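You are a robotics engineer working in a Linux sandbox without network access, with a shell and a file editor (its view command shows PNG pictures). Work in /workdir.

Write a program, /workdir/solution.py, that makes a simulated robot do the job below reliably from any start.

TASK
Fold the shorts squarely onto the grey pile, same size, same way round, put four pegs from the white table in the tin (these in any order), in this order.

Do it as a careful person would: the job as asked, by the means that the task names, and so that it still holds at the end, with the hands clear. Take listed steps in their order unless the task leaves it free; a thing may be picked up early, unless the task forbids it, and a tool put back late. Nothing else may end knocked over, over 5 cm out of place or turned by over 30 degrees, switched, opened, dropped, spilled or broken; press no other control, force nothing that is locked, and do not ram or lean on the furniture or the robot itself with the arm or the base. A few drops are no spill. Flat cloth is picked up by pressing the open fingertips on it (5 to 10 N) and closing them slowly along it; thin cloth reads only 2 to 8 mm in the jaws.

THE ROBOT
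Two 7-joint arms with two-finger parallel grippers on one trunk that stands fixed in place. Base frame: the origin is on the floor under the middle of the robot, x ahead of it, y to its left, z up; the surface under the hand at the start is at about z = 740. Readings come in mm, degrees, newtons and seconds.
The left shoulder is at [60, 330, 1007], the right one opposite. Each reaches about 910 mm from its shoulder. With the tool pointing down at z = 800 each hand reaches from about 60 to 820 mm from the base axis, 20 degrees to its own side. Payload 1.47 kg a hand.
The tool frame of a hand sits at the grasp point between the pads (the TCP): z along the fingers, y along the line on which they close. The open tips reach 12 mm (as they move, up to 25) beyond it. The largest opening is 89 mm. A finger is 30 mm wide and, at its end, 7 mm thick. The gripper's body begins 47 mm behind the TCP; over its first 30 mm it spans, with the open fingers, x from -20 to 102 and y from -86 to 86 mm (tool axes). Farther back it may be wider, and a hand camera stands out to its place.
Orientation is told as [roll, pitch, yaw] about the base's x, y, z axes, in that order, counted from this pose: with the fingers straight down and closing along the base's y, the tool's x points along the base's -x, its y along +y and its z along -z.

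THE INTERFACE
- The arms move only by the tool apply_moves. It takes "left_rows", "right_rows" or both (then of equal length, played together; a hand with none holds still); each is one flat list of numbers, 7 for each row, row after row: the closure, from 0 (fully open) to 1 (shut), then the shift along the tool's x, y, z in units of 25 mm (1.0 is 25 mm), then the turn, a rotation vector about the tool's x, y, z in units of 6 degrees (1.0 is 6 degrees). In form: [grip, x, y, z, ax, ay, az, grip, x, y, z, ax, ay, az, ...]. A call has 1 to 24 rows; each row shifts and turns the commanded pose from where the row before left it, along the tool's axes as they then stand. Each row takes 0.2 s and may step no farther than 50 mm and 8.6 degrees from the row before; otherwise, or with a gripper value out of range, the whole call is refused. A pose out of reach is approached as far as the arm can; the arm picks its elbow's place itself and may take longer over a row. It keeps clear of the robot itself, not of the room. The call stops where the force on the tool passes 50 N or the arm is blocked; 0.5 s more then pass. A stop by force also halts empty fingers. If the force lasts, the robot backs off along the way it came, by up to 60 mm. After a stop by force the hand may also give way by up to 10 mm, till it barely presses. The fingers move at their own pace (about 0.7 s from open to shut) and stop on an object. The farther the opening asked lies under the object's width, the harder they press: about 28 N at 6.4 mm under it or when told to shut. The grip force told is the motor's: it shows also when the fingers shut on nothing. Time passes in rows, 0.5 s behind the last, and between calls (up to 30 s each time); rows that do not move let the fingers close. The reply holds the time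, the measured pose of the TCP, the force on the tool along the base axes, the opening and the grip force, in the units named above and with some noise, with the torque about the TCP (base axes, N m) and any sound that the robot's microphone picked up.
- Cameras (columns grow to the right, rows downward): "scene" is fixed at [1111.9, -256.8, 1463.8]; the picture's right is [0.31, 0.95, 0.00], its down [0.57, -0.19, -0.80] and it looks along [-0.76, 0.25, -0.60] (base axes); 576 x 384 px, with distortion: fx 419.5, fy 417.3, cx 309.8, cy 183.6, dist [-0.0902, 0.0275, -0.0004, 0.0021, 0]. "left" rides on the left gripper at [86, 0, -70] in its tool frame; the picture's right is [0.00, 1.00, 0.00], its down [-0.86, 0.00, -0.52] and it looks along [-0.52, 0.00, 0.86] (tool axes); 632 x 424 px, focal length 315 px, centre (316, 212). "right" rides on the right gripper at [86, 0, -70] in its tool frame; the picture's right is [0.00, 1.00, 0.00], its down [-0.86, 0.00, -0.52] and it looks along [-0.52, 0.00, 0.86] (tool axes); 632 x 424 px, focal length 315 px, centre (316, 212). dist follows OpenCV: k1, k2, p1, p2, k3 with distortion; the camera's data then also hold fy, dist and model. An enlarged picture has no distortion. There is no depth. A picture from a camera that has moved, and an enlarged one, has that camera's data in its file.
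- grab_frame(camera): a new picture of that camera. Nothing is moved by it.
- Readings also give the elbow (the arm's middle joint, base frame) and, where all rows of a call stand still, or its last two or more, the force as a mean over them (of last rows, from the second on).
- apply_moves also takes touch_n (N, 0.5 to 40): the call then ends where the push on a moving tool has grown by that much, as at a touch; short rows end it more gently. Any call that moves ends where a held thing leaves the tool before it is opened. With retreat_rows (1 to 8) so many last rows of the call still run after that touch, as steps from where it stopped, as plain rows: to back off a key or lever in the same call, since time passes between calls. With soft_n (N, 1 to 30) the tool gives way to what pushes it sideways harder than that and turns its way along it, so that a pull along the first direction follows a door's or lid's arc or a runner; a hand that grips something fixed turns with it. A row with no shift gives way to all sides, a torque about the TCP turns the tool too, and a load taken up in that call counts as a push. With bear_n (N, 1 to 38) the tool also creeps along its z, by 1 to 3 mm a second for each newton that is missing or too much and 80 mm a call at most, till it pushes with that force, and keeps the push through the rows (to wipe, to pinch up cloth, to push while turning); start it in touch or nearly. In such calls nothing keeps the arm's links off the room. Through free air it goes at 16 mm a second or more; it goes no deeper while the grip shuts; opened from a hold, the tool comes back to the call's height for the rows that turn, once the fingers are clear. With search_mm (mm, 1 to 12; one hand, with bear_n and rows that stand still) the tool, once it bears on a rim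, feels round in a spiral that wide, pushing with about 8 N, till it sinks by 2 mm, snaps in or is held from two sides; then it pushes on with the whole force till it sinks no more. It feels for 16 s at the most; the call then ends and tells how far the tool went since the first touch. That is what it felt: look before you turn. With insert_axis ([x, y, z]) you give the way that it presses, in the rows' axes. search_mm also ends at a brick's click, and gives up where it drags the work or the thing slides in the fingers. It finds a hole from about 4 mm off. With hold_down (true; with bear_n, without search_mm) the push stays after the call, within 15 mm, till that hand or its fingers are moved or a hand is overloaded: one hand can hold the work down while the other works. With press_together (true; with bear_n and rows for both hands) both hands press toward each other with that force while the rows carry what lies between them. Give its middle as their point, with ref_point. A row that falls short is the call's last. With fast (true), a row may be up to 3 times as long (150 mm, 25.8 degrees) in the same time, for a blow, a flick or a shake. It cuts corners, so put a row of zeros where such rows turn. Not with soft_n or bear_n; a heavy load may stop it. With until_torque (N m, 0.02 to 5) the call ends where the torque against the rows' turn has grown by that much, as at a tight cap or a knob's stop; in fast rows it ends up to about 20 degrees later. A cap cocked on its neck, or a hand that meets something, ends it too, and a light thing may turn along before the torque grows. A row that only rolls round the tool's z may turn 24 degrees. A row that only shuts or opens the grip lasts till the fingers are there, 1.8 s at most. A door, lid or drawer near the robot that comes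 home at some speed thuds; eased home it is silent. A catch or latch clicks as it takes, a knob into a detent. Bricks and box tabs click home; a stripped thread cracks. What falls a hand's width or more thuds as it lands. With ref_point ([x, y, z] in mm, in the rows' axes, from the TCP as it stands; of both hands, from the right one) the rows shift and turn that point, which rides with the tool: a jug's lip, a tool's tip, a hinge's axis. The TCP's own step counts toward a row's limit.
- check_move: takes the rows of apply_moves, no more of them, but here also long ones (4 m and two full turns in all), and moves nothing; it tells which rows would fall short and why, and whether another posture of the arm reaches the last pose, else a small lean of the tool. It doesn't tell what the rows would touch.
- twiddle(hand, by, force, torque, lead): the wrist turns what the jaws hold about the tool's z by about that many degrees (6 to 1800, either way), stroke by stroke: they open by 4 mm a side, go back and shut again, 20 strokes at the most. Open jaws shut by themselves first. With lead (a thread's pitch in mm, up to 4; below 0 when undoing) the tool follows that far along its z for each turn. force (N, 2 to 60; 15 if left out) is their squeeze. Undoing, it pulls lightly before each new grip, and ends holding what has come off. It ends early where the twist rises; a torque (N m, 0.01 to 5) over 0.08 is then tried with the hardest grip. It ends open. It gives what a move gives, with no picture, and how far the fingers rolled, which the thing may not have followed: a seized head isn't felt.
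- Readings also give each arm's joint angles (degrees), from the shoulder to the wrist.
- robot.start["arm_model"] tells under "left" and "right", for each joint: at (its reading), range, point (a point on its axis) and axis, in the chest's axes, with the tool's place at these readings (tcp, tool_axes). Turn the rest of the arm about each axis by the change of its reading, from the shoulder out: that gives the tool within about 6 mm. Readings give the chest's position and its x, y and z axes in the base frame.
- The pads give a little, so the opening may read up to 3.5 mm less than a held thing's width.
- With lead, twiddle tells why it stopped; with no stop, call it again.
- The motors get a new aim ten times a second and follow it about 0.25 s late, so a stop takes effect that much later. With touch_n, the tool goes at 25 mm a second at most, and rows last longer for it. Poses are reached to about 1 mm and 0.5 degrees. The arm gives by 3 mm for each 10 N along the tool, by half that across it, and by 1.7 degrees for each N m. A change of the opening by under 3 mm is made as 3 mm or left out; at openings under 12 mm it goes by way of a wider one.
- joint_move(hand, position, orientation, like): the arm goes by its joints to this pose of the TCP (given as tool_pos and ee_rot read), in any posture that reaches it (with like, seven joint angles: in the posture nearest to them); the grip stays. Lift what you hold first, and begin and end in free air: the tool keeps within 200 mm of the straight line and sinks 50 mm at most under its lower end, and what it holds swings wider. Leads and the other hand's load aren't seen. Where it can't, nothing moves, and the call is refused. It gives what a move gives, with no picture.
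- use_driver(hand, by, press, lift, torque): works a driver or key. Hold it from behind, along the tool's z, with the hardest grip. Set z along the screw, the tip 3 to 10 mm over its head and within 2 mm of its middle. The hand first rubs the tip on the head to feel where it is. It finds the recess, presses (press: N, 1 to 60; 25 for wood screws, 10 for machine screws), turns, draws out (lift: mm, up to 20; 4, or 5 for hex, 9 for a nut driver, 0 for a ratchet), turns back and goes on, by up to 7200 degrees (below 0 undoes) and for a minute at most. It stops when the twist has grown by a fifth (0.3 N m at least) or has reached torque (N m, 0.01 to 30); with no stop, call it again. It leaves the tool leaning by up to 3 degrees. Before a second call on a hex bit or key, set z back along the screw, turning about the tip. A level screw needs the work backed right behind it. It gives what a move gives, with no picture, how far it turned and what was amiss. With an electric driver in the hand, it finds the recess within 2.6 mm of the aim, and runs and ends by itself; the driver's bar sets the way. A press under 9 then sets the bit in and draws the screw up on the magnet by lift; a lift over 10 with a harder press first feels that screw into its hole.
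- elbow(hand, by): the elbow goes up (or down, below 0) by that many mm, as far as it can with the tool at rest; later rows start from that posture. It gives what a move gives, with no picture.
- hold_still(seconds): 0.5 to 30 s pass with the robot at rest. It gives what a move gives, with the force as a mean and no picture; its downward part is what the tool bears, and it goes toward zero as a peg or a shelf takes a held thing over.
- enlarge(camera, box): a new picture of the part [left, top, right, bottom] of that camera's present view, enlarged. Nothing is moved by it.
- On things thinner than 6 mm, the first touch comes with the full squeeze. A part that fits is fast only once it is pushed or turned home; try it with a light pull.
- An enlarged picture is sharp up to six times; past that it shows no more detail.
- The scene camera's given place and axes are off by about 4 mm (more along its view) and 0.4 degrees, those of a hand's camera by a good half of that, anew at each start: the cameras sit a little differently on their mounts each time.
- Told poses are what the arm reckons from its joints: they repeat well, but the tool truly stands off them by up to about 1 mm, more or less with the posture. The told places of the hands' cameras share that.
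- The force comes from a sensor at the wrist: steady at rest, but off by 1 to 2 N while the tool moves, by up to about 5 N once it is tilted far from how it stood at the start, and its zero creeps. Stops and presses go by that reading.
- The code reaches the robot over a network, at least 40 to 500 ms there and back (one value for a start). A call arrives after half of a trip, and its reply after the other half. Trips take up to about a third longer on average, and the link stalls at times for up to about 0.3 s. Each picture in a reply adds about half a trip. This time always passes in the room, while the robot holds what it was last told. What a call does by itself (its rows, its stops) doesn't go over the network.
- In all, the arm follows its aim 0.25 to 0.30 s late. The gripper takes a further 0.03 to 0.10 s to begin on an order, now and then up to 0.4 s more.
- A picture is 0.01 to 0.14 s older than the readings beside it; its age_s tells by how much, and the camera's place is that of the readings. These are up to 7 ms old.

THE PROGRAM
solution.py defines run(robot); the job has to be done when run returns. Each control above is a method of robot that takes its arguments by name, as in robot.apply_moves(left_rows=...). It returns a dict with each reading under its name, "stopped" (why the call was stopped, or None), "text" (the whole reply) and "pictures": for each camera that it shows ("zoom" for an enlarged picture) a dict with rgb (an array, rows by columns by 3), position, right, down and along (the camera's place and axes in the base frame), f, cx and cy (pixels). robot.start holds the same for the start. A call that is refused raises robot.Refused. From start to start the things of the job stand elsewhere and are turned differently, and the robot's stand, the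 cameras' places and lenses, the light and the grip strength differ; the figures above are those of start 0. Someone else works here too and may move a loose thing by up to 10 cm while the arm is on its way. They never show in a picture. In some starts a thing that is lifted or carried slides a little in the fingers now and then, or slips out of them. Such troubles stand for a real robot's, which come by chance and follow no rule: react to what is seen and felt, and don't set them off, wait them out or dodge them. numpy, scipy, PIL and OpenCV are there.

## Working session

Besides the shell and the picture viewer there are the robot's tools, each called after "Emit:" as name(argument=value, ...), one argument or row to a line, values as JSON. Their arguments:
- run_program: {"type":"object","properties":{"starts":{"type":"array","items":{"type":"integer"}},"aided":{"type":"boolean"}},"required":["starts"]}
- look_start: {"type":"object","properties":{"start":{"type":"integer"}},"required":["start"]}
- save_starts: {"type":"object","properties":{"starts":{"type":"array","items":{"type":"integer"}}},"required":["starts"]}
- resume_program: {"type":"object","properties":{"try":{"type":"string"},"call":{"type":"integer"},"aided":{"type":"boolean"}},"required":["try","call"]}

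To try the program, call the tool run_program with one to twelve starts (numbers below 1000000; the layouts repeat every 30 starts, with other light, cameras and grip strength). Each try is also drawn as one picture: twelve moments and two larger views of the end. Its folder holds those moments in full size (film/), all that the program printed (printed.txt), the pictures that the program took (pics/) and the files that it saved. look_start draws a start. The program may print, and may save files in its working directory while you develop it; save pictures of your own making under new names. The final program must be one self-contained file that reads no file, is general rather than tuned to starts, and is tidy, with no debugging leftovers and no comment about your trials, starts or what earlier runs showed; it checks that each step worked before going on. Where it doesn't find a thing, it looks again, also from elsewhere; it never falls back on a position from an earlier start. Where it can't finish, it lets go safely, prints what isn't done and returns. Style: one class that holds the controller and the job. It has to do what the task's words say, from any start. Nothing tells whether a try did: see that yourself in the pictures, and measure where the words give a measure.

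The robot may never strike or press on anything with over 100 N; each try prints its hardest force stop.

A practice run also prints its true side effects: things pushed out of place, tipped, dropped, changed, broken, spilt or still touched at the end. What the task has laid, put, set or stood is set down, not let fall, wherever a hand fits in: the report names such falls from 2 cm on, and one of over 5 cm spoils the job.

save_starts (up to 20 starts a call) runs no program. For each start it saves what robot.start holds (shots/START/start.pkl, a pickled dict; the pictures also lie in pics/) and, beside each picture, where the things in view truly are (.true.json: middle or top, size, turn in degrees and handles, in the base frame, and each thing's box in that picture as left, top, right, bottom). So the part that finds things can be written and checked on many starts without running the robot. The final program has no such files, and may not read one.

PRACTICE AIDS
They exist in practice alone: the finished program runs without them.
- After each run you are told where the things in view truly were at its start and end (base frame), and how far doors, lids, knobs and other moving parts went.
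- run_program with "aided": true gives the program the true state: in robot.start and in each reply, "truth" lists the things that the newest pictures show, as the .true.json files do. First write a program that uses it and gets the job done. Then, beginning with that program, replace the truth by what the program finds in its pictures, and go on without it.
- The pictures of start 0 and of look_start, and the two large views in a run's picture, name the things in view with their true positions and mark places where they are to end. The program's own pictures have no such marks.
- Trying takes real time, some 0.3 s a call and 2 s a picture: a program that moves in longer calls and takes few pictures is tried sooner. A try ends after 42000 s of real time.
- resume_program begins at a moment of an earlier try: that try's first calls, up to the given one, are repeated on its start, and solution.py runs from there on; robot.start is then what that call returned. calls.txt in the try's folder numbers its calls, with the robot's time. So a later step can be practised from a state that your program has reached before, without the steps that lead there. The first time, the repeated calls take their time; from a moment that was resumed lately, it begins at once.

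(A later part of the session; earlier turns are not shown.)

```bash
cd /workdir; mkdir -p tmp; cat > tmp/summ.py <<'E'
import json,pickle,sys
import numpy as np
for s in range(40):
    d=pickle.load(open(f'shots/{s}/start.pkl','rb'))
    th={}
    for c in ['scene','left','right']:
        for t in json.load(open(f'shots/{s}/pics/000_{c}.true.json'))['things']:
            th[(t['name'],tuple(t.get('centre',t.get('top'))))]=t
    print('---',s,'L',d['left_tool_pos'],d['left_ee_rot'],'R',d['right_tool_pos'],d['right_ee_rot'],'chest',d['chest position'], 'cam',d['pictures']['scene']['position'])
    for k,t in sorted(th.items()):
        if 'corners' in t: print('  ',t['name'],t['centre'],t['corners'],t['neck'])
        elif t['name']=='peg': print('   peg',t['centre'],t['yaw'],end=';')
        elif t['name']=='peg tin': print()
        else: print('  ',t['name'],t.get('centre'),t['size'],t['yaw'])
E
python3 tmp/summ.py | head -280
```

```text
--- 0 L [377.6, 266.9, 1082.6] [0.0, 0.0, 0.0] R [441.7, -138.6, 987.4] [0.0, 0.0, 0.0] chest [-0.1, -0.1, 1006.9] cam [1111.9 -256.8 1463.8]
   blue shorts [563.0, 20.0, 742.0] [[325.0, 338.0, 745.0], [325.0, -298.0, 745.0], [805.0, -179.0, 746.0], [804.0, 215.0, 750.0]] [805.0, 20.0, 742.0]
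   folded grey shorts [631.0, -443.0, 764.0] [317.0, 278.0, 16.0] -88.0
   folded grey shorts [636.0, -437.0, 748.0] [317.0, 278.0, 16.0] -91.0
   peg [298.0, -219.0, 748.0] -95.0;   peg [357.0, -441.0, 748.0] -148.0;   peg [393.0, 434.0, 748.0] -116.0;   peg [404.0, 362.0, 748.0] 18.0;
   tin [560.0, 377.0, 763.0] [120.0, 120.0, 45.0] -90.0
--- 1 L [403.9, 281.5, 1082.4] [0.0, 0.0, 0.0] R [384.2, -76.7, 1074.0] [0.0, 0.0, 0.0] chest [0.2, 0.1, 1007.0] cam [1019.5  306.9 1687.2]
   blue shorts [563.0, 70.0, 742.0] [[325.0, 388.0, 745.0], [325.0, -248.0, 745.0], [805.0, -129.0, 746.0], [804.0, 265.0, 750.0]] [805.0, 70.0, 742.0]
   peg [337.0, 481.0, 748.0] 114.0;   peg [354.0, -291.0, 748.0] -14.0;   peg [362.0, -378.0, 748.0] -154.0;   peg [758.0, 353.0, 748.0] -11.0;
   tin [504.0, 473.0, 762.0] [120.0, 120.0, 45.0] -175.0
--- 2 L [496.2, 401.1, 1031.5] [0.0, 0.0, 0.0] R [494.0, -95.0, 977.0] [0.0, 0.0, 0.0] chest [0.2, -0.1, 1007.0] cam [ 942.8 -136.5 1729. ]
   blue shorts [513.0, 70.0, 742.0] [[275.0, 388.0, 745.0], [275.0, -247.0, 746.0], [755.0, -129.0, 746.0], [754.0, 265.0, 750.0]] [755.0, 70.0, 742.0]
   folded grey shorts [516.0, -395.0, 765.0] [317.0, 278.0, 16.0] -89.0
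   folded grey shorts [522.0, -389.0, 749.0] [317.0, 278.0, 16.0] -91.0
   peg [294.0, 421.0, 748.0] 174.0;   peg [302.0, -287.0, 748.0] -1.0;   peg [314.0, -371.0, 748.0] -177.0;   peg [454.0, 421.0, 748.0] 144.0;
   tin [583.0, 462.0, 762.0] [120.0, 120.0, 45.0] -173.0
--- 3 L [433.9, 376.9, 992.5] [0.1, 0.1, 0.1] R [458.3, -69.5, 997.0] [0.1, -0.1, 0.0] chest [0.1, -0.2, 1007.1] cam [ 880.2 -440.6 1821.8]
   blue shorts [513.0, 120.0, 742.0] [[275.0, 438.0, 745.0], [275.0, -197.0, 746.0], [755.0, -78.0, 746.0], [754.0, 315.0, 750.0]] [755.0, 120.0, 742.0]
   folded grey shorts [516.0, -345.0, 765.0] [317.0, 278.0, 16.0] -89.0
   folded grey shorts [522.0, -339.0, 749.0] [317.0, 278.0, 16.0] -91.0
   peg [273.0, -476.0, 748.0] 142.0;   peg [280.0, 513.0, 748.0] -78.0;   peg [318.0, -242.0, 748.0] 10.0;   peg [398.0, 469.0, 748.0] -155.0;
   tin [678.0, 527.0, 762.0] [120.0, 120.0, 45.0] 179.0
--- 4 L [440.5, 465.6, 1070.1] [0.0, 0.0, 0.0] R [462.0, -28.3, 997.4] [0.0, 0.0, 0.0] chest [-0.0, -0.0, 1007.1] cam [1010.4 -369.2 1988.9]
   blue shorts [563.0, 120.0, 742.0] [[326.0, 438.0, 744.0], [325.0, -198.0, 745.0], [805.0, -79.0, 746.0], [804.0, 315.0, 750.0]] [805.0, 120.0, 742.0]
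   folded grey shorts [568.0, -356.0, 764.0] [317.0, 278.0, 16.0] -88.0
   folded grey shorts [574.0, -349.0, 748.0] [317.0, 278.0, 16.0] -90.0
   peg [299.0, -194.0, 748.0] 78.0;   peg [339.0, -300.0, 748.0] 167.0;   peg [354.0, 541.0, 748.0] -54.0;   peg [435.0, 471.0, 748.0] 104.0;
   tin [560.0, 477.0, 763.0] [120.0, 120.0, 45.0] -90.0
--- 5 L [517.0, 386.3, 1063.1] [0.0, 0.0, 0.1] R [387.3, -54.7, 1079.3] [0.1, 0.0, 0.0] chest [0.1, 0.2, 1007.0] cam [ 842.7 -342.4 1669.6]
   blue shorts [463.0, 70.0, 742.0] [[226.0, 388.0, 744.0], [225.0, -248.0, 745.0], [705.0, -129.0, 746.0], [704.0, 265.0, 750.0]] [705.0, 70.0, 742.0]
   peg [268.0, -333.0, 748.0] -174.0;   peg [270.0, -276.0, 748.0] -14.0;   peg [322.0, 466.0, 748.0] -90.0;   peg [605.0, 376.0, 748.0] 102.0;
   tin [460.0, 427.0, 763.0] [120.0, 120.0, 45.0] -90.0
--- 6 L [434.3, 383.1, 1047.0] [-0.1, 0.0, 0.0] R [539.3, -30.6, 1015.6] [0.0, 0.0, 0.0] chest [-0.1, -0.1, 1006.9] cam [1109.    -8.1 1585.8]
   blue shorts [513.0, 120.0, 742.0] [[276.0, 438.0, 744.0], [275.0, -198.0, 745.0], [755.0, -79.0, 745.0], [754.0, 316.0, 749.0]] [755.0, 120.0, 742.0]
   folded grey shorts [531.0, -345.0, 765.0] [317.0, 278.0, 16.0] -88.0
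   folded grey shorts [537.0, -339.0, 749.0] [317.0, 278.0, 16.0] -91.0
   peg [286.0, 515.0, 748.0] 53.0;   peg [319.0, -448.0, 748.0] 110.0;   peg [321.0, -219.0, 748.0] -15.0;   peg [386.0, 476.0, 748.0] -88.0;
   tin [510.0, 477.0, 763.0] [120.0, 120.0, 45.0] -90.0
--- 7 L [558.1, 327.7, 988.9] [-0.2, 0.0, 0.1] R [432.8, -164.0, 1008.8] [-0.1, 0.0, -0.1] chest [0.1, -0.0, 1007.0] cam [1195.3 -158.2 1415.9]
   blue shorts [563.0, 20.0, 742.0] [[325.0, 338.0, 744.0], [325.0, -298.0, 745.0], [805.0, -179.0, 746.0], [804.0, 215.0, 750.0]] [805.0, 20.0, 742.0]
   folded grey shorts [571.0, -456.0, 764.0] [317.0, 278.0, 16.0] -88.0
   folded grey shorts [576.0, -449.0, 748.0] [317.0, 278.0, 16.0] -91.0
   peg [370.0, -438.0, 748.0] 175.0;   peg [372.0, -360.0, 748.0] 7.0;   peg [428.0, 432.0, 748.0] -2.0;   peg [431.0, 354.0, 748.0] 7.0;
   tin [560.0, 377.0, 763.0] [120.0, 120.0, 45.0] -90.0
--- 8 L [486.0, 418.0, 975.2] [0.1, 0.0, 0.0] R [448.6, -115.4, 992.1] [0.0, 0.0, 0.0] chest [-0.0, 0.3, 1006.8] cam [1110.1  285.3 1357.2]
   blue shorts [513.0, 70.0, 742.0] [[275.0, 388.0, 744.0], [275.0, -248.0, 745.0], [755.0, -129.0, 746.0], [754.0, 265.0, 750.0]] [755.0, 70.0, 742.0]
   folded grey shorts [529.0, -406.0, 764.0] [317.0, 278.0, 16.0] -90.0
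   folded grey shorts [535.0, -400.0, 748.0] [317.0, 278.0, 16.0] -92.0
   peg [254.0, 323.0, 748.0] 78.0;   peg [310.0, -358.0, 748.0] 179.0;   peg [324.0, -290.0, 748.0] -34.0;   peg [410.0, 436.0, 748.0] -74.0;
   tin [510.0, 427.0, 763.0] [120.0, 120.0, 45.0] -90.0
--- 9 L [372.5, 273.7, 1082.3] [0.2, 0.0, 0.2] R [445.3, -125.8, 1042.3] [0.0, 0.1, 0.1] chest [0.0, 0.0, 1007.2] cam [1081.7  646.4 1687.9]
   blue shorts [463.0, 20.0, 742.0] [[225.0, 338.0, 744.0], [225.0, -298.0, 745.0], [705.0, -179.0, 746.0], [704.0, 215.0, 750.0]] [705.0, 20.0, 742.0]
   folded grey shorts [479.0, -458.0, 764.0] [317.0, 278.0, 16.0] -89.0
   folded grey shorts [484.0, -452.0, 748.0] [317.0, 278.0, 16.0] -92.0
   peg [242.0, -418.0, 748.0] -178.0;   peg [270.0, -313.0, 748.0] 3.0;   peg [297.0, 442.0, 748.0] -34.0;   peg [307.0, 365.0, 748.0] 8.0;
   tin [460.0, 377.0, 763.0] [120.0, 120.0, 45.0] -90.0
--- 10 L [450.9, 286.5, 984.0] [0.1, 0.0, 0.1] R [445.8, -124.5, 1014.0] [0.0, -0.1, 0.0] chest [-0.2, 0.1, 1007.1] cam [1108.8  255.8 1600.3]
   blue shorts [513.0, 70.0, 742.0] [[275.0, 388.0, 745.0], [275.0, -248.0, 745.0], [755.0, -129.0, 746.0], [754.0, 265.0, 750.0]] [755.0, 70.0, 742.0]
   folded grey shorts [595.0, -396.0, 764.0] [317.0, 278.0, 16.0] -86.0
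   folded grey shorts [600.0, -389.0, 748.0] [317.0, 278.0, 16.0] -88.0
   peg [262.0, -359.0, 748.0] -106.0;   peg [316.0, -458.0, 748.0] 126.0;   peg [352.0, 464.0, 748.0] -90.0;   peg [681.0, 422.0, 748.0] 162.0;
   tin [510.0, 427.0, 763.0] [120.0, 120.0, 45.0] -90.0
--- 11 L [405.9, 220.8, 1041.9] [0.0, 0.1, -0.1] R [381.4, -87.0, 1071.2] [0.1, 0.2, -0.1] chest [0.1, 0.0, 1006.8] cam [1035.2 -401.1 1593.1]
   blue shorts [613.0, 70.0, 742.0] [[375.0, 388.0, 745.0], [375.0, -248.0, 745.0], [855.0, -129.0, 746.0], [854.0, 265.0, 750.0]] [855.0, 70.0, 742.0]
   peg [349.0, 205.0, 748.0] 72.0;   peg [402.0, -366.0, 748.0] 154.0;   peg [420.0, -285.0, 748.0] 26.0;   peg [446.0, 436.0, 748.0] 28.0;
--- 12 L [449.5, 346.0, 1008.3] [0.0, -0.1, 0.0] R [386.7, -61.3, 1057.5] [0.0, 0.0, 0.0] chest [-0.2, -0.0, 1007.0] cam [1143.3  334.7 1613. ]
   blue shorts [563.0, 120.0, 742.0] [[325.0, 438.0, 745.0], [325.0, -198.0, 745.0], [805.0, -79.0, 746.0], [804.0, 315.0, 750.0]] [805.0, 120.0, 742.0]
   folded grey shorts [570.0, -352.0, 764.0] [317.0, 278.0, 16.0] -87.0
   peg [356.0, -238.0, 748.0] -13.0;   peg [359.0, -399.0, 748.0] -51.0;   peg [420.0, 507.0, 748.0] 115.0;   peg [681.0, 442.0, 748.0] -59.0;
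   tin [560.0, 510.0, 762.0] [120.0, 120.0, 45.0] 0.0
--- 13 L [371.1, 123.6, 1079.9] [-0.1, 0.0, 0.0] R [562.2, -232.9, 977.8] [-0.2, -0.1, 0.2] chest [-0.1, -0.1, 1006.9] cam [1693.1 -307.6 1905.4]
   blue shorts [513.0, -30.0, 742.0] [[275.0, 288.0, 744.0], [275.0, -348.0, 745.0], [755.0, -229.0, 746.0], [754.0, 166.0, 750.0]] [755.0, -30.0, 742.0]
   folded grey shorts [529.0, -502.0, 764.0] [317.0, 278.0, 16.0] -91.0
   folded grey shorts [535.0, -496.0, 748.0] [317.0, 278.0, 16.0] -93.0
   peg [262.0, -527.0, 748.0] -62.0;   peg [272.0, 363.0, 748.0] 27.0;   peg [308.0, -391.0, 748.0] 180.0;   peg [360.0, 322.0, 748.0] -20.0;
   tin [510.0, 327.0, 763.0] [120.0, 120.0, 45.0] -90.0
--- 14 L [402.5, 351.3, 1054.0] [0.0, 0.0, 0.1] R [491.6, -28.7, 1049.7] [0.0, 0.0, 0.0] chest [-0.0, -0.0, 1006.9] cam [1047.    49.1 1578. ]
   blue shorts [463.0, 70.0, 742.0] [[225.0, 388.0, 745.0], [225.0, -248.0, 745.0], [705.0, -128.0, 746.0], [704.0, 265.0, 750.0]] [705.0, 70.0, 742.0]
   peg [211.0, 457.0, 748.0] 98.0;   peg [239.0, -461.0, 748.0] 45.0;   peg [247.0, -280.0, 748.0] -13.0;   peg [293.0, 405.0, 748.0] -178.0;
   tin [460.0, 427.0, 763.0] [120.0, 120.0, 45.0] -90.0
--- 15 L [390.8, 402.8, 1080.3] [0.0, 0.0, 0.1] R [460.8, 41.6, 1010.4] [0.0, 0.0, 0.1] chest [-0.2, 0.0, 1006.9] cam [1077.1  480.3 1378.7]
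   blue shorts [513.0, 120.0, 742.0] [[275.0, 438.0, 744.0], [276.0, -198.0, 744.0], [755.0, -79.0, 745.0], [754.0, 316.0, 750.0]] [755.0, 120.0, 742.0]
   peg [244.0, 526.0, 748.0] 80.0;   peg [315.0, -364.0, 748.0] -125.0;   peg [321.0, -247.0, 748.0] 4.0;   peg [342.0, 531.0, 748.0] -149.0;
   tin [510.0, 477.0, 763.0] [120.0, 120.0, 45.0] -90.0
--- 16 L [476.5, 240.5, 994.3] [0.0, 0.0, 0.0] R [449.4, -109.5, 972.0] [-0.1, 0.1, 0.1] chest [-0.1, 0.1, 1006.8] cam [ 934.  -166.4 1664.4]
   blue shorts [613.0, 20.0, 742.0] [[375.0, 338.0, 745.0], [375.0, -298.0, 745.0], [855.0, -179.0, 746.0], [854.0, 215.0, 750.0]] [855.0, 20.0, 742.0]
   folded grey shorts [645.0, -452.0, 764.0] [317.0, 278.0, 16.0] -90.0
   folded grey shorts [650.0, -446.0, 748.0] [317.0, 278.0, 16.0] -93.0
   peg [368.0, 390.0, 748.0] 48.0;   peg [387.0, -317.0, 748.0] -5.0;   peg [464.0, 357.0, 748.0] -13.0;   peg [467.0, -353.0, 748.0] -74.0;
   tin [612.0, 418.0, 762.0] [120.0, 120.0, 45.0] -86.0
--- 17 L [429.7, 172.1, 1028.3] [0.0, 0.0, 0.1] R [373.6, -119.3, 1076.8] [0.0, -0.1, 0.0] chest [-0.0, -0.0, 1006.9] cam [1182.4    8.1 1466.3]
   blue shorts [563.0, -30.0, 742.0] [[325.0, 288.0, 744.0], [325.0, -348.0, 744.0], [805.0, -229.0, 745.0], [804.0, 166.0, 750.0]] [805.0, -30.0, 742.0]
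   peg [344.0, -419.0, 748.0] -31.0;   peg [346.0, 341.0, 748.0] -142.0;   peg [354.0, -552.0, 748.0] 116.0;   peg [429.0, 335.0, 748.0] -72.0;
   tin [549.0, 361.0, 762.0] [120.0, 120.0, 45.0] -5.0
--- 18 L [408.7, 217.5, 1061.6] [0.0, 0.0, 0.0] R [453.9, -92.6, 975.9] [0.0, 0.0, 0.0] chest [-0.1, 0.1, 1007.1] cam [1125.5  264.3 1498.1]
   blue shorts [563.0, 20.0, 742.0] [[325.0, 338.0, 745.0], [325.0, -298.0, 745.0], [805.0, -178.0, 746.0], [804.0, 215.0, 750.0]] [805.0, 20.0, 742.0]
   folded grey shorts [593.0, -451.0, 764.0] [317.0, 278.0, 16.0] -90.0
   folded grey shorts [598.0, -445.0, 748.0] [317.0, 278.0, 16.0] -93.0
   peg [320.0, 416.0, 748.0] 65.0;   peg [358.0, -470.0, 748.0] 78.0;   peg [375.0, -345.0, 748.0] -7.0;   peg [403.0, 434.0, 748.0] -157.0;
   tin [560.0, 377.0, 763.0] [120.0, 120.0, 45.0] -90.0
--- 19 L [390.9, 247.4, 1057.0] [0.0, 0.0, 0.0] R [454.9, -85.9, 1028.7] [0.1, 0.0, -0.1] chest [-0.1, -0.0, 1006.9] cam [ 834.   344.2 1652.1]
   blue shorts [563.0, 20.0, 742.0] [[325.0, 338.0, 744.0], [325.0, -298.0, 745.0], [805.0, -179.0, 746.0], [804.0, 215.0, 750.0]] [805.0, 20.0, 742.0]
   peg [358.0, -417.0, 748.0] 150.0;   peg [376.0, -332.0, 748.0] -16.0;   peg [378.0, 407.0, 748.0] -92.0;   peg [437.0, 408.0, 748.0] 89.0;
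   tin [560.0, 377.0, 763.0] [120.0, 120.0, 45.0] -90.0
--- 20 L [442.7, 463.7, 992.6] [0.0, 0.0, 0.0] R [462.3, -30.1, 984.0] [0.0, 0.0, 0.0] chest [0.0, 0.0, 1007.1] cam [ 848.1  -63.2 1730.6]
   blue shorts [463.0, 120.0, 742.0] [[225.0, 438.0, 745.0], [225.0, -198.0, 745.0], [705.0, -78.0, 746.0], [704.0, 315.0, 750.0]] [705.0, 120.0, 742.0]
   folded grey shorts [492.0, -350.0, 764.0] [317.0, 278.0, 16.0] -87.0
   folded grey shorts [497.0, -344.0, 748.0] [317.0, 278.0, 16.0] -90.0
   peg [200.0, 317.0, 748.0] 75.0;   peg [230.0, -339.0, 748.0] 68.0;   peg [283.0, -221.0, 748.0] -6.0;   peg [296.0, 515.0, 748.0] 141.0;
   tin [460.0, 477.0, 763.0] [120.0, 120.0, 45.0] -90.0
--- 21 L [422.0, 327.0, 1039.8] [0.0, 0.0, 0.0] R [457.6, -71.1, 1016.6] [0.1, 0.1, 0.0] chest [-0.1, -0.2, 1007.0] cam [1398.5 -113.2 1785.4]
   blue shorts [563.0, 120.0, 742.0] [[325.0, 438.0, 745.0], [325.0, -197.0, 745.0], [805.0, -78.0, 746.0], [804.0, 315.0, 750.0]] [805.0, 120.0, 742.0]
   folded grey shorts [588.0, -355.0, 764.0] [317.0, 278.0, 16.0] -87.0
   folded grey shorts [593.0, -348.0, 748.0] [317.0, 278.0, 16.0] -90.0
   peg [340.0, 475.0, 748.0] -171.0;   peg [344.0, -335.0, 748.0] 162.0;   peg [374.0, -242.0, 748.0] -11.0;   peg [447.0, 535.0, 748.0] 72.0;
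   tin [560.0, 477.0, 763.0] [120.0, 120.0, 45.0] -90.0
--- 22 L [208.5, 702.0, 1075.3] [0.0, 0.0, 0.0] R [462.2, 22.9, 1081.6] [0.0, -0.2, 0.0] chest [-0.1, -0.2, 1006.9] cam [1022.4  369.8 1711.6]
   blue shorts [563.0, 170.0, 742.0] [[325.0, 488.0, 745.0], [325.0, -147.0, 745.0], [805.0, -28.0, 746.0], [804.0, 365.0, 750.0]] [805.0, 170.0, 742.0]
   peg [325.0, 580.0, 748.0] 84.0;   peg [350.0, -189.0, 748.0] -11.0;   peg [386.0, 533.0, 748.0] -57.0;   peg [392.0, -308.0, 748.0] 152.0;
--- 23 L [436.1, 155.1, 1042.4] [0.0, 0.0, 0.1] R [440.3, -142.3, 1033.5] [0.0, 0.0, 0.0] chest [0.1, 0.1, 1007.0] cam [1090.1  215.2 1460. ]
   blue shorts [513.0, -30.0, 742.0] [[275.0, 288.0, 744.0], [276.0, -348.0, 744.0], [755.0, -229.0, 745.0], [754.0, 166.0, 750.0]] [755.0, -30.0, 742.0]
   folded grey shorts [537.0, -493.0, 764.0] [317.0, 278.0, 16.0] -88.0
   folded grey shorts [542.0, -486.0, 748.0] [317.0, 278.0, 16.0] -90.0
   peg [256.0, 232.0, 748.0] 89.0;   peg [313.0, -373.0, 748.0] -11.0;   peg [330.0, -449.0, 748.0] -158.0;   peg [670.0, 290.0, 748.0] -60.0;
   tin [510.0, 327.0, 763.0] [120.0, 120.0, 45.0] -90.0
--- 24 L [413.8, 435.0, 1072.1] [-0.1, -0.1, 0.2] R [454.2, 91.2, 1030.2] [0.0, -0.1, 0.0] chest [0.0, -0.3, 1007.2] cam [ 975.  -147.4 1678.1]
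   blue shorts [463.0, 170.0, 742.0] [[225.0, 488.0, 744.0], [226.0, -148.0, 745.0], [705.0, -29.0, 745.0], [704.0, 366.0, 750.0]] [705.0, 170.0, 742.0]
   peg [207.0, -150.0, 748.0] -93.0;   peg [258.0, -230.0, 748.0] -165.0;   peg [363.0, 558.0, 748.0] -157.0;   peg [440.0, 560.0, 748.0] -97.0;
   tin [563.0, 568.0, 762.0] [120.0, 120.0, 45.0] -79.0
--- 25 L [484.1, 79.4, 1021.0] [0.0, 0.0, 0.1] R [404.2, -225.4, 1074.5] [0.0, -0.1, 0.0] chest [0.1, 0.1, 1006.9] cam [1202.2 -278.8 1411.8]
   blue shorts [613.0, -130.0, 742.0] [[375.0, 188.0, 745.0], [375.0, -447.0, 745.0], [855.0, -328.0, 746.0], [854.0, 65.0, 750.0]] [855.0, -130.0, 742.0]
   peg [391.0, -579.0, 748.0] -165.0;   peg [399.0, 251.0, 748.0] -19.0;   peg [414.0, -508.0, 748.0] 10.0;   peg [487.0, 227.0, 748.0] 67.0;
   tin [610.0, 227.0, 763.0] [120.0, 120.0, 45.0] -90.0
--- 26 L [559.0, 343.8, 1020.2] [0.1, -0.1, 0.0] R [444.0, -131.0, 1046.9] [0.0, 0.0, 0.0] chest [-0.1, 0.0, 1007.0] cam [ 989.4 -255.4 1647.7]
   blue shorts [613.0, 20.0, 742.0] [[375.0, 338.0, 745.0], [375.0, -298.0, 746.0], [855.0, -179.0, 746.0], [854.0, 215.0, 750.0]] [855.0, 20.0, 742.0]
   folded grey shorts [616.0, -445.0, 765.0] [317.0, 278.0, 16.0] -89.0
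   peg [357.0, 398.0, 748.0] -75.0;   peg [396.0, -354.0, 748.0] -5.0;   peg [409.0, 385.0, 748.0] 75.0;   peg [420.0, -455.0, 748.0] -167.0;
   tin [603.0, 410.0, 762.0] [120.0, 120.0, 45.0] -4.0
--- 27 L [417.2, 514.0, 1082.4] [0.0, 0.1, 0.1] R [462.2, 14.9, 1028.7] [0.0, 0.0, 0.0] chest [-0.1, -0.0, 1007.0] cam [ 466.1  761.3 1720.6]
   blue shorts [463.0, 170.0, 742.0] [[225.0, 488.0, 743.0], [226.0, -148.0, 744.0], [705.0, -29.0, 745.0], [704.0, 366.0, 749.0]] [705.0, 170.0, 742.0]
   folded grey shorts [466.0, -296.0, 765.0] [317.0, 278.0, 16.0] -89.0
   folded grey shorts [472.0, -289.0, 749.0] [317.0, 278.0, 16.0] -91.0
   peg [229.0, -214.0, 748.0] 75.0;   peg [236.0, 530.0, 748.0] 41.0;   peg [248.0, -421.0, 748.0] -104.0;   peg [371.0, 526.0, 748.0] 158.0;
   tin [534.0, 558.0, 762.0] [120.0, 120.0, 45.0] 92.0
--- 28 L [428.0, 476.1, 1064.3] [0.0, 0.1, 0.0] R [462.2, -19.3, 973.5] [0.0, 0.0, 0.1] chest [-0.1, 0.0, 1007.0] cam [1273.8   93.  1548.7]
   blue shorts [513.0, 120.0, 742.0] [[275.0, 438.0, 745.0], [275.0, -198.0, 745.0], [755.0, -78.0, 746.0], [754.0, 315.0, 750.0]] [755.0, 120.0, 742.0]
   folded grey shorts [559.0, -357.0, 764.0] [317.0, 278.0, 16.0] -88.0
   folded grey shorts [564.0, -351.0, 748.0] [317.0, 278.0, 16.0] -91.0
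   peg [263.0, 516.0, 748.0] 56.0;   peg [316.0, -250.0, 748.0] -19.0;   peg [350.0, -365.0, 748.0] -175.0;   peg [458.0, 518.0, 748.0] -8.0;
   tin [714.0, 512.0, 762.0] [120.0, 120.0, 45.0] -83.0
--- 29 L [389.7, 249.5, 1052.6] [0.0, 0.0, 0.0] R [446.4, -122.6, 1050.8] [0.1, -0.1, 0.0] chest [-0.3, 0.1, 1007.0] cam [1169.4  103.1 2001.8]
   blue shorts [563.0, 70.0, 742.0] [[326.0, 388.0, 744.0], [325.0, -248.0, 745.0], [805.0, -129.0, 746.0], [804.0, 265.0, 750.0]] [805.0, 70.0, 742.0]
   folded grey shorts [634.0, -388.0, 764.0] [317.0, 278.0, 16.0] -88.0
   folded grey shorts [640.0, -382.0, 748.0] [317.0, 278.0, 16.0] -90.0
   peg [373.0, -439.0, 748.0] -69.0;   peg [408.0, 423.0, 748.0] 89.0;   peg [424.0, -278.0, 748.0] 162.0;   peg [455.0, 430.0, 748.0] 82.0;
   tin [560.0, 427.0, 763.0] [120.0, 120.0, 45.0] -90.0
--- 30 L [462.9, 256.8, 1056.4] [-0.1, 0.0, 0.3] R [446.6, -122.0, 1000.3] [0.0, 0.0, 0.0] chest [-0.1, -0.0, 1006.9] cam [ 767.6 -582.6 1585.9]
   blue shorts [563.0, 20.0, 742.0] [[325.0, 338.0, 745.0], [325.0, -298.0, 745.0], [805.0, -179.0, 746.0], [804.0, 215.0, 750.0]] [805.0, 20.0, 742.0]
   folded grey shorts [631.0, -443.0, 764.0] [317.0, 278.0, 16.0] -88.0
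   folded grey shorts [636.0, -437.0, 748.0] [317.0, 278.0, 16.0] -91.0
   peg [298.0, -219.0, 748.0] -95.0;   peg [357.0, -441.0, 748.0] -148.0;   peg [393.0, 434.0, 748.0] -116.0;   peg [404.0, 362.0, 748.0] 18.0;
   tin [560.0, 377.0, 763.0] [120.0, 120.0, 45.0] -90.0
--- 31 L [391.2, 247.3, 1082.7] [0.0, 0.0, 0.0] R [386.5, -67.3, 1078.4] [0.0, 0.0, -0.1] chest [0.2, -0.0, 1007.0] cam [ 914.8 -457.4 1613.4]
   blue shorts [563.0, 70.0, 742.0] [[325.0, 388.0, 745.0], [325.0, -248.0, 745.0], [805.0, -129.0, 746.0], [804.0, 265.0, 750.0]] [805.0, 70.0, 742.0]
   peg [337.0, 481.0, 748.0] 114.0;   peg [354.0, -291.0, 748.0] -14.0;   peg [362.0, -378.0, 748.0] -154.0;   peg [758.0, 353.0, 748.0] -11.0;
   tin [504.0, 473.0, 762.0] [120.0, 120.0, 45.0] -175.0
--- 32 L [444.2, 337.3, 1057.9] [0.1, -0.1, -0.1] R [387.8, -54.2, 1052.7] [0.0, 0.0, 0.0] chest [-0.1, 0.2, 1007.0] cam [ 681.9 -502.4 1710. ]
   blue shorts [513.0, 70.0, 742.0] [[275.0, 388.0, 745.0], [275.0, -248.0, 746.0], [755.0, -129.0, 746.0], [754.0, 265.0, 750.0]] [755.0, 70.0, 742.0]
   peg [294.0, 421.0, 748.0] 174.0;   peg [302.0, -287.0, 748.0] -1.0;   peg [314.0, -371.0, 748.0] -177.0;   peg [454.0, 421.0, 748.0] 144.0;
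   tin [583.0, 462.0, 762.0] [120.0, 120.0, 45.0] -173.0
--- 33 L [394.1, 419.4, 1057.9] [0.0, 0.0, 0.3] R [517.7, 9.2, 1034.6] [0.0, 0.0, -0.1] chest [0.1, 0.0, 1007.0] cam [1166.5 -620.7 1998.4]
   blue shorts [513.0, 120.0, 742.0] [[275.0, 438.0, 745.0], [275.0, -197.0, 746.0], [755.0, -79.0, 746.0], [754.0, 315.0, 750.0]] [755.0, 120.0, 742.0]
   folded grey shorts [516.0, -345.0, 765.0] [317.0, 278.0, 16.0] -89.0
   folded grey shorts [522.0, -339.0, 749.0] [317.0, 278.0, 16.0] -91.0
   peg [273.0, -476.0, 748.0] 142.0;   peg [281.0, 513.0, 748.0] -78.0;   peg [318.0, -242.0, 748.0] 10.0;   peg [398.0, 469.0, 748.0] -155.0;
   tin [678.0, 527.0, 762.0] [120.0, 120.0, 45.0] 179.0
--- 34 L [493.9, 411.2, 1069.6] [0.1, 0.1, -0.5] R [462.8, 19.7, 974.2] [0.0, 0.0, 0.0] chest [0.0, -0.1, 1007.0] cam [1081.   -93.9 1555.6]
   blue shorts [563.0, 120.0, 742.0] [[325.0, 438.0, 745.0], [325.0, -198.0, 745.0], [805.0, -79.0, 746.0], [804.0, 315.0, 750.0]] [805.0, 120.0, 742.0]
   folded grey shorts [568.0, -356.0, 764.0] [317.0, 278.0, 16.0] -88.0
   folded grey shorts [574.0, -349.0, 748.0] [317.0, 278.0, 16.0] -90.0
   peg [299.0, -194.0, 748.0] 78.0;   peg [339.0, -300.0, 748.0] 167.0;   peg [354.0, 541.0, 748.0] -54.0;   peg [435.0, 471.0, 748.0] 104.0;
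   tin [560.0, 477.0, 763.0] [120.0, 120.0, 45.0] -90.0
--- 35 L [455.3, 444.4, 1081.3] [0.0, 0.0, 0.1] R [389.4, -41.9, 1046.5] [-0.1, -0.1, 0.1] chest [0.1, -0.2, 1007.0] cam [1058.   280.2 1547.4]
   blue shorts [463.0, 70.0, 742.0] [[225.0, 388.0, 744.0], [225.0, -248.0, 745.0], [705.0, -129.0, 746.0], [704.0, 265.0, 750.0]] [705.0, 70.0, 742.0]
   peg [268.0, -333.0, 748.0] -174.0;   peg [271.0, -276.0, 748.0] -14.0;   peg [322.0, 466.0, 748.0] -90.0;   peg [605.0, 376.0, 748.0] 102.0;
   tin [460.0, 427.0, 763.0] [120.0, 120.0, 45.0] -90.0
--- 36 L [473.4, 388.3, 1005.1] [0.0, -0.1, 0.0] R [462.7, -10.2, 1054.9] [-0.1, 0.0, 0.0] chest [-0.0, -0.1, 1007.1] cam [ 839.6 -493.1 1663.9]
   blue shorts [513.0, 120.0, 742.0] [[276.0, 438.0, 744.0], [275.0, -198.0, 745.0], [755.0, -79.0, 745.0], [754.0, 316.0, 749.0]] [755.0, 120.0, 742.0]
   folded grey shorts [531.0, -345.0, 765.0] [317.0, 278.0, 16.0] -88.0
   folded grey shorts [537.0, -339.0, 749.0] [317.0, 278.0, 16.0] -91.0
   peg [286.0, 515.0, 748.0] 53.0;   peg [319.0, -448.0, 748.0] 110.0;   peg [321.0, -219.0, 748.0] -15.0;   peg [386.0, 476.0, 748.0] -88.0;
   tin [510.0, 477.0, 763.0] [120.0, 120.0, 45.0] -90.0
--- 37 L [540.9, 299.8, 1001.9] [0.0, -0.1, 0.1] R [452.3, -97.6, 1038.3] [0.0, 0.0, 0.1] chest [0.1, -0.1, 1006.9] cam [ 857.7 -420.9 1656.8]
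   blue shorts [563.0, 20.0, 742.0] [[325.0, 338.0, 744.0], [325.0, -298.0, 745.0], [805.0, -179.0, 746.0], [804.0, 215.0, 750.0]] [805.0, 20.0, 742.0]
   peg [370.0, -438.0, 748.0] 175.0;   peg [372.0, -360.0, 748.0] 7.0;   peg [428.0, 432.0, 748.0] -2.0;   peg [431.0, 354.0, 748.0] 7.0;
   tin [560.0, 377.0, 763.0] [120.0, 120.0, 45.0] -90.0
--- 38 L [413.4, 279.9, 1045.4] [0.0, 0.0, 0.0] R [501.0, -80.7, 1002.0] [0.1, 0.0, -0.1] chest [-0.1, -0.0, 1006.9] cam [ 717.4  561.6 1592.4]
   blue shorts [513.0, 70.0, 742.0] [[275.0, 388.0, 744.0], [275.0, -248.0, 745.0], [755.0, -129.0, 746.0], [754.0, 265.0, 750.0]] [755.0, 70.0, 742.0]
   folded grey shorts [529.0, -406.0, 764.0] [317.0, 278.0, 16.0] -90.0
   folded grey shorts [535.0, -400.0, 748.0] [317.0, 278.0, 16.0] -92.0
   peg [254.0, 323.0, 748.0] 78.0;   peg [310.0, -358.0, 748.0] 179.0;   peg [324.0, -290.0, 748.0] -34.0;   peg [410.0, 436.0, 748.0] -74.0;
   tin [510.0, 427.0, 763.0] [120.0, 120.0, 45.0] -90.0
--- 39 L [397.4, 237.3, 1082.4] [-0.1, 0.1, 0.0] R [388.6, -49.8, 1073.5] [0.0, 0.0, 0.0] chest [-0.1, 0.0, 1007.0] cam [ 997.6   67.3 1497.9]
   blue shorts [463.0, 20.0, 742.0] [[225.0, 338.0, 745.0], [225.0, -298.0, 745.0], [705.0, -179.0, 746.0], [704.0, 215.0, 750.0]] [705.0, 20.0, 742.0]
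   peg [242.0, -418.0, 748.0] -178.0;   peg [270.0, -313.0, 748.0] 3.0;   peg [297.0, 442.0, 748.0] -34.0;   peg [307.0, 365.0, 748.0] 8.0;
   tin [460.0, 377.0, 763.0] [120.0, 120.0, 45.0] -90.0
```

```bash
cd /workdir; cat > tmp/mont.py <<'E'
import pickle,sys,cv2,numpy as np
def mont(starts,cam,out,cols=4,sc=0.8):
    ims=[]
    for s in starts:
        d=pickle.load(open(f'shots/{s}/start.pkl','rb'))
        im=cv2.cvtColor(d['pictures'][cam]['rgb'],cv2.COLOR_RGB2BGR)
        im=cv2.resize(im,None,fx=sc,fy=sc,interpolation=cv2.INTER_AREA)
        cv2.putText(im,str(s),(5,20),0,0.7,(0,255,255),2)
        ims.append(im)
    while len(ims)%cols: ims.append(ims[0]*0)
    cv2.imwrite(out,np.vstack([np.hstack(ims[i:i+cols]) for i in range(0,len(ims),cols)]))
mont(range(0,16),'scene','tmp/m_scene0.png')
mont(range(0,16),'right','tmp/m_right0.png',sc=0.7)
E
python3 tmp/mont.py
```

```text
(no output)
```

View /workdir/tmp/m_scene0.png

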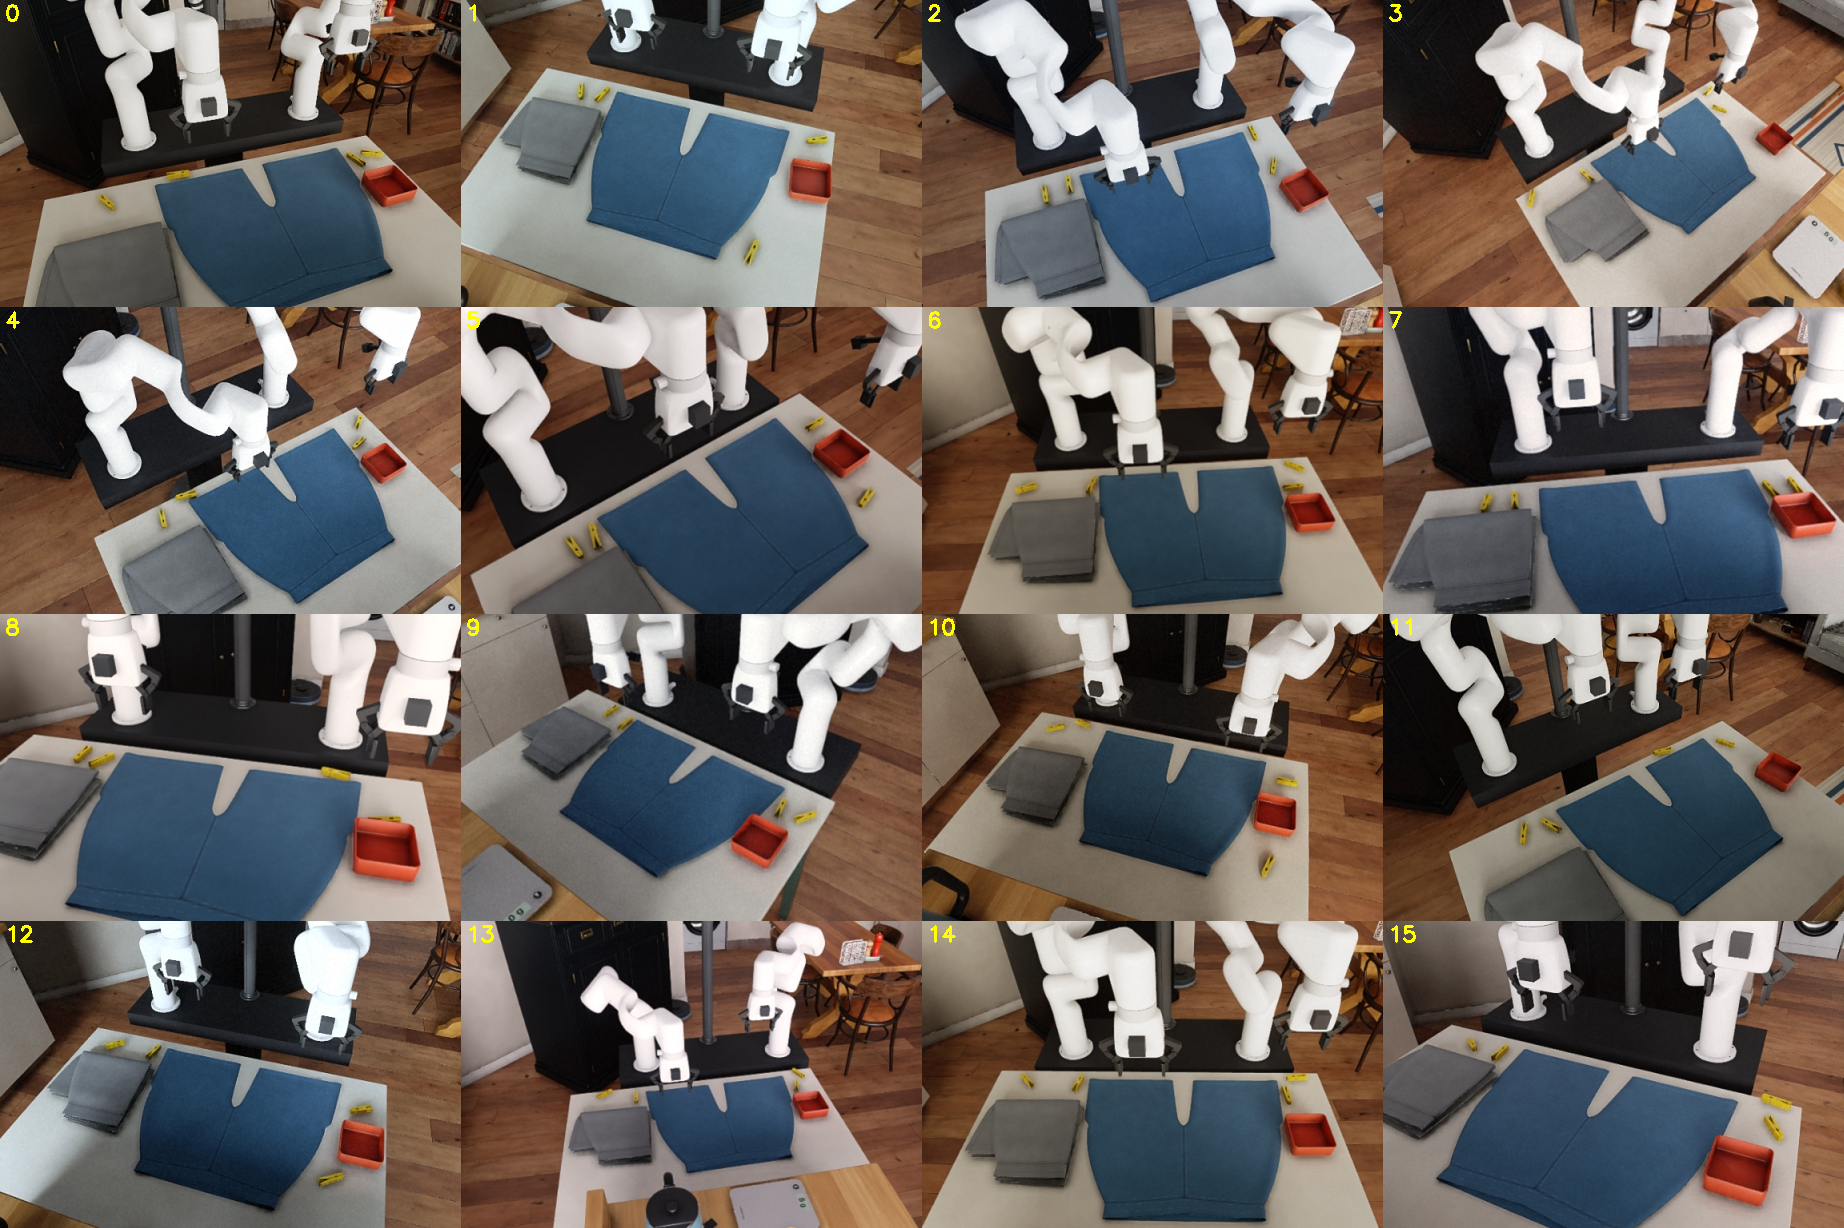

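```bash
cd /workdir; mkdir -p dev; cat > dev/base.py <<'E'
import math, pickle
import cv2
import numpy as np
from scipy.spatial.transform import Rotation as Rot

R0 = np.diag([-1.0, 1.0, -1.0])
def rot(roll=0, pitch=0, yaw=0):
    return Rot.from_euler('xyz', [roll, pitch, yaw], degrees=True).as_matrix() @ R0

class Base:
    def __init__(s, robot):
        s.r = robot
        s.last = robot.start
        s.grip = {h: 0.0 if s.last[h+'_finger_gap']>80 else (1.0 if s.last[h+'_finger_gap']<12 else 1-s.last[h+'_finger_gap']/89) for h in ('left','right')}
        s.n = 0
        s.log = []
    def pos(s, h): return np.array(s.last[h+'_tool_pos'], float)
    def ori(s, h): return rot(*s.last[h+'_ee_rot'])
    def say(s, tag=''):
        l = s.last
        print(f"[{s.n}] {tag} t={l['time']:.1f} stop={l['stopped']}", *[f"| {h[0]} p={l[h+'_tool_pos']} r={l[h+'_ee_rot']} f={l[h+'_ft_force']} gap={l[h+'_finger_gap']} gf={l[h+'_grip_force']}" for h in ('left','right')])
    def call(s, name, **kw):
        r = getattr(s.r, name)(**kw)
        s.n += 1
        if 'left_tool_pos' in r: s.last = r
        return r
    def rows(s, h, way):
        p, R = s.pos(h), s.ori(h)
        out = []
        for q, Q, g in way:
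            d = R.T @ (q - p) / 25
            w = Rot.from_matrix(R.T @ Q).as_rotvec(degrees=True) / 6
            out += [float(g), *map(float, d), *map(float, w)]
            p, R = q, Q
        return out
    def play(s, ways, **kw):
        n = len(next(iter(ways.values())))
        for i in range(0, n, 24):
            r = s.call('apply_moves', **{h+'_rows': s.rows(h, w[i:i+24]) for h, w in ways.items()}, **kw)
            for h, w in ways.items(): s.grip[h] = w[i:i+24][-1][2]
            if r['stopped']: break
        return r
    def path(s, keys, step=40, turn=7.5):
        """keys: list of {hand: (pos, R, grip)}; None keeps."""
        hands = list(keys[0])
        cur = {h: (s.pos(h), s.ori(h), s.grip[h]) for h in hands}
        ways = {h: [] for h in hands}
        for k in keys:
            tg = {}
            n = k.get('n', 1) if isinstance(k, dict) else 1
            for h in hands:
                p, R, g = (list(k.get(h, (None,)))+[None]*3)[:3]
                p0, Q0, g0 = cur[h]
                tg[h] = (p0 if p is None else np.array(p, float), Q0 if R is None else R, g0 if g is None else g)
                n = max(n, math.ceil(np.linalg.norm(tg[h][0]-p0)/step), math.ceil(np.degrees(Rot.from_matrix(Q0.T@tg[h][1]).magnitude())/turn))
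            for h in hands:
                p0, Q0, g0 = cur[h]; p, R, g = tg[h]
                w = Rot.from_matrix(Q0.T@R).as_rotvec()
                for i in range(1, n+1):
                    a = i/n
                    ways[h].append((p0+(p-p0)*a, Q0@Rot.from_rotvec(w*a).as_matrix(), g0+(g-g0)*a))
                cur[h] = tg[h]
        return ways
    def go(s, *keys, step=40, turn=7.5, tag='', **kw):
        keys = list(keys)
        hands = [h for h in ('left','right') if any(h in k for k in keys)]
        keys = [{h: (None,) for h in hands}] + keys
        ways = s.path(keys, step, turn)
        ways = {h: w[1:] for h, w in ways.items()}
        r = s.play(ways, **kw)
        s.say(tag)
        return r
    def pic(s, cam, name):
        r = s.call('grab_frame', camera=cam)
        p = r['pictures'][cam]
        pickle.dump((p, r.get('truth')), open(name+'.pkl', 'wb'))
        return p
    def zoom(s, cam, box, name):
        r = s.call('enlarge', camera=cam, box=[int(b) for b in box])
        p = r['pictures']['zoom']
        pickle.dump((p, r.get('truth')), open(name+'.pkl', 'wb'))
        return p
E
cat > dev/e1.py <<'E'
def run(robot):
    b = Base(robot)
    T = robot.start['truth']
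    print(T)
    r = b.go({'right': ([600,-400,1080], rot(0,20,0)), 'left': ([560,120,1120], rot(0,15,0))})
    print(r.keys()); print(r['text']); print(r['pictures'].keys())
    r = b.call('grab_frame', camera='right'); print(r.keys()); print(r['text'])
    b.pic('right','r_top'); b.pic('left','l_top'); b.pic('scene','s0')
    b.go({'right': ([650,-430,950], rot(0,28,0))})
    b.pic('right','r_top2')
    b.go({'right': ([560,-200,860], rot(-25,0,-90))})
    b.pic('right','r_side')
E
cat dev/base.py dev/e1.py > solution.py
```

```text
(no output)
```

Emit:
run_program(
  starts=[2],
  aided=true,
)

```text
start 2: the program ran to its end; ended at 8 s after 9 calls; force stops 0; side effects: none; picture: runs/003_start2/film.png
truly, at the start (base frame, mm): blue shorts middle [513.0, 70.0, 742.0], its own corners (two of the hem, then the upper outer ends) [[275.0, 388.0, 745.0], [275.0, -247.0, 746.0], [755.0, -129.0, 746.0], [754.0, 265.0, 750.0]], the middle of its top edge [755.0, 70.0, 742.0], 100% lying open; peg middle [294.0, 421.0, 748.0], turned 174.0 degrees; peg tin top [583.0, 462.0, 744.0], turned -173.0 degrees; peg middle [314.0, -371.0, 748.0], turned -177.0 degrees; peg middle [302.0, -287.0, 748.0], turned -1.0 degrees; peg middle [454.0, 421.0, 748.0], turned 144.0 degrees; tin middle [583.0, 462.0, 762.0], turned -173.0 degrees; folded grey shorts middle [516.0, -395.0, 765.0], turned -89.0 degrees; folded grey shorts middle [522.0, -389.0, 749.0], turned -91.0 degrees
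truly, at the end (base frame, mm): blue shorts middle [513.0, 70.0, 742.0], its own corners (two of the hem, then the upper outer ends) [[275.0, 388.0, 745.0], [275.0, -247.0, 746.0], [755.0, -129.0, 746.0], [754.0, 265.0, 750.0]], the middle of its top edge [755.0, 70.0, 742.0], 100% lying open; peg tin top [583.0, 462.0, 744.0], turned -173.0 degrees; peg middle [314.0, -371.0, 748.0], turned -177.0 degrees; peg middle [302.0, -287.0, 748.0], turned -1.0 degrees; peg middle [454.0, 421.0, 748.0], turned 144.0 degrees; folded grey shorts middle [516.0, -395.0, 765.0], turned -89.0 degrees; folded grey shorts middle [522.0, -389.0, 749.0], turned -91.0 degrees
: 0, 'foot_top_z': [740.0, 785.0]}, {'name': 'folded grey shorts', 'centre': [516.0, -395.0, 765.0], 'size': [317.0, 278.0, 16.0], 'yaw': -89.0, 'tilt': 0, 'foot_top_z': [756.0, 774.0]}, {'name': 'folded grey shorts', 'centre': [522.0, -389.0, 749.0], 'size': [317.0, 278.0, 16.0], 'yaw': -91.0, 'tilt': 0, 'foot_top_z': [740.0, 758.0]}]
[1]  t=3.1 stop=None | l p=[556.4, 135.5, 1114.9] r=[0.1, 14.1, 0.2] f=[-0.3, -0.2, 0.3] gap=88.9 gf=0.0 | r p=[600.3, -400.3, 1079.6] r=[0.0, 19.8, -0.1] f=[-0.1, 0.2, 0.1] gap=88.9 gf=0.0
dict_keys(['stopped', 'text', 'time', 'left_tool_pos', 'left_ee_rot', 'left_ft_force', 'left_wrist_torque', 'left_finger_gap', 'left_grip_force', 'left_joint angles', 'left_elbow', 'left hand out of reach, approached as far as the arm can', 'right_tool_pos', 'right_ee_rot', 'right_ft_force', 'right_wrist_torque', 'right_finger_gap', 'right_grip_force', 'right_joint angles', 'right_elbow', "left joints allow a turn about the tool's z of", "right joints allow a turn about the tool's z of", 'chest position', 'chest axes', 'truth', 'pictures'])
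time: 3.1
left_tool_pos: [556.4, 135.5, 1114.9]
left_ee_rot: [0.1, 14.1, 0.2]
left_ft_force: [-0.3, -0.2, 0.3]
left_wrist_torque: [0.03, -0.06, -0.01]
left_finger_gap: 88.9
left_grip_force: 0.0
left_joint angles: [-131.7, -56.9, 77.9, 43.6, 71.8, 135.2, 175.7]
left_elbow: [258.0, 185.1, 1175.9]
left hand out of reach, approached as far as the arm can: row 9 (row 9: joint 7 at its end (1 is at the shoulder); short by 17.0 mm and 1.0 degrees)
right_tool_pos: [600.3, -400.3, 1079.6]
right_ee_rot: [0.0, 19.8, -0.1]
right_ft_force: [-0.1, 0.2, 0.1]
right_wrist_torque: [-0.02, 0.0, 0.02]
right_finger_gap: 88.9
right_grip_force: 0.0
right_joint angles: [-19.9, 51.9, 56.4, 26.9, -42.7, 130.4, -175.1]
right_elbow: [309.0, -373.0, 1165.2]
left joints allow a turn about the tool's z of: [360.0, 0.0]
right joints allow a turn about the tool's z of: [360.0, 0.0]
chest position: [0.2, -0.1, 1007.0]
chest axes: [[1.0, 0.0, 0.0], [0.0, 1.0, 0.0], [0.0, 0.0, 1.0]]
dict_keys([])
dict_keys(['stopped', 'text', 'taken', 'truth', 'pictures'])
taken
[6]  t=4.6 stop=None | l p=[556.2, 135.7, 1114.9] r=[0.1, 14.1, 0.2] f=[-0.4, -0.1, 0.4] gap=88.9 gf=0.0 | r p=[607.4, -404.7, 1058.1] r=[-0.2, 21.0, -0.2] f=[-0.1, 0.0, 0.3] gap=88.9 gf=0.0
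[8]  t=7.8 stop=None | l p=[556.2, 135.7, 1114.8] r=[0.1, 14.1, 0.2] f=[-0.1, -0.3, 0.1] gap=88.9 gf=0.1 | r p=[559.0, -200.0, 859.1] r=[-25.2, 0.1, -89.9] f=[-1.0, 0.0, 0.1] gap=88.9 gf=0.0
```

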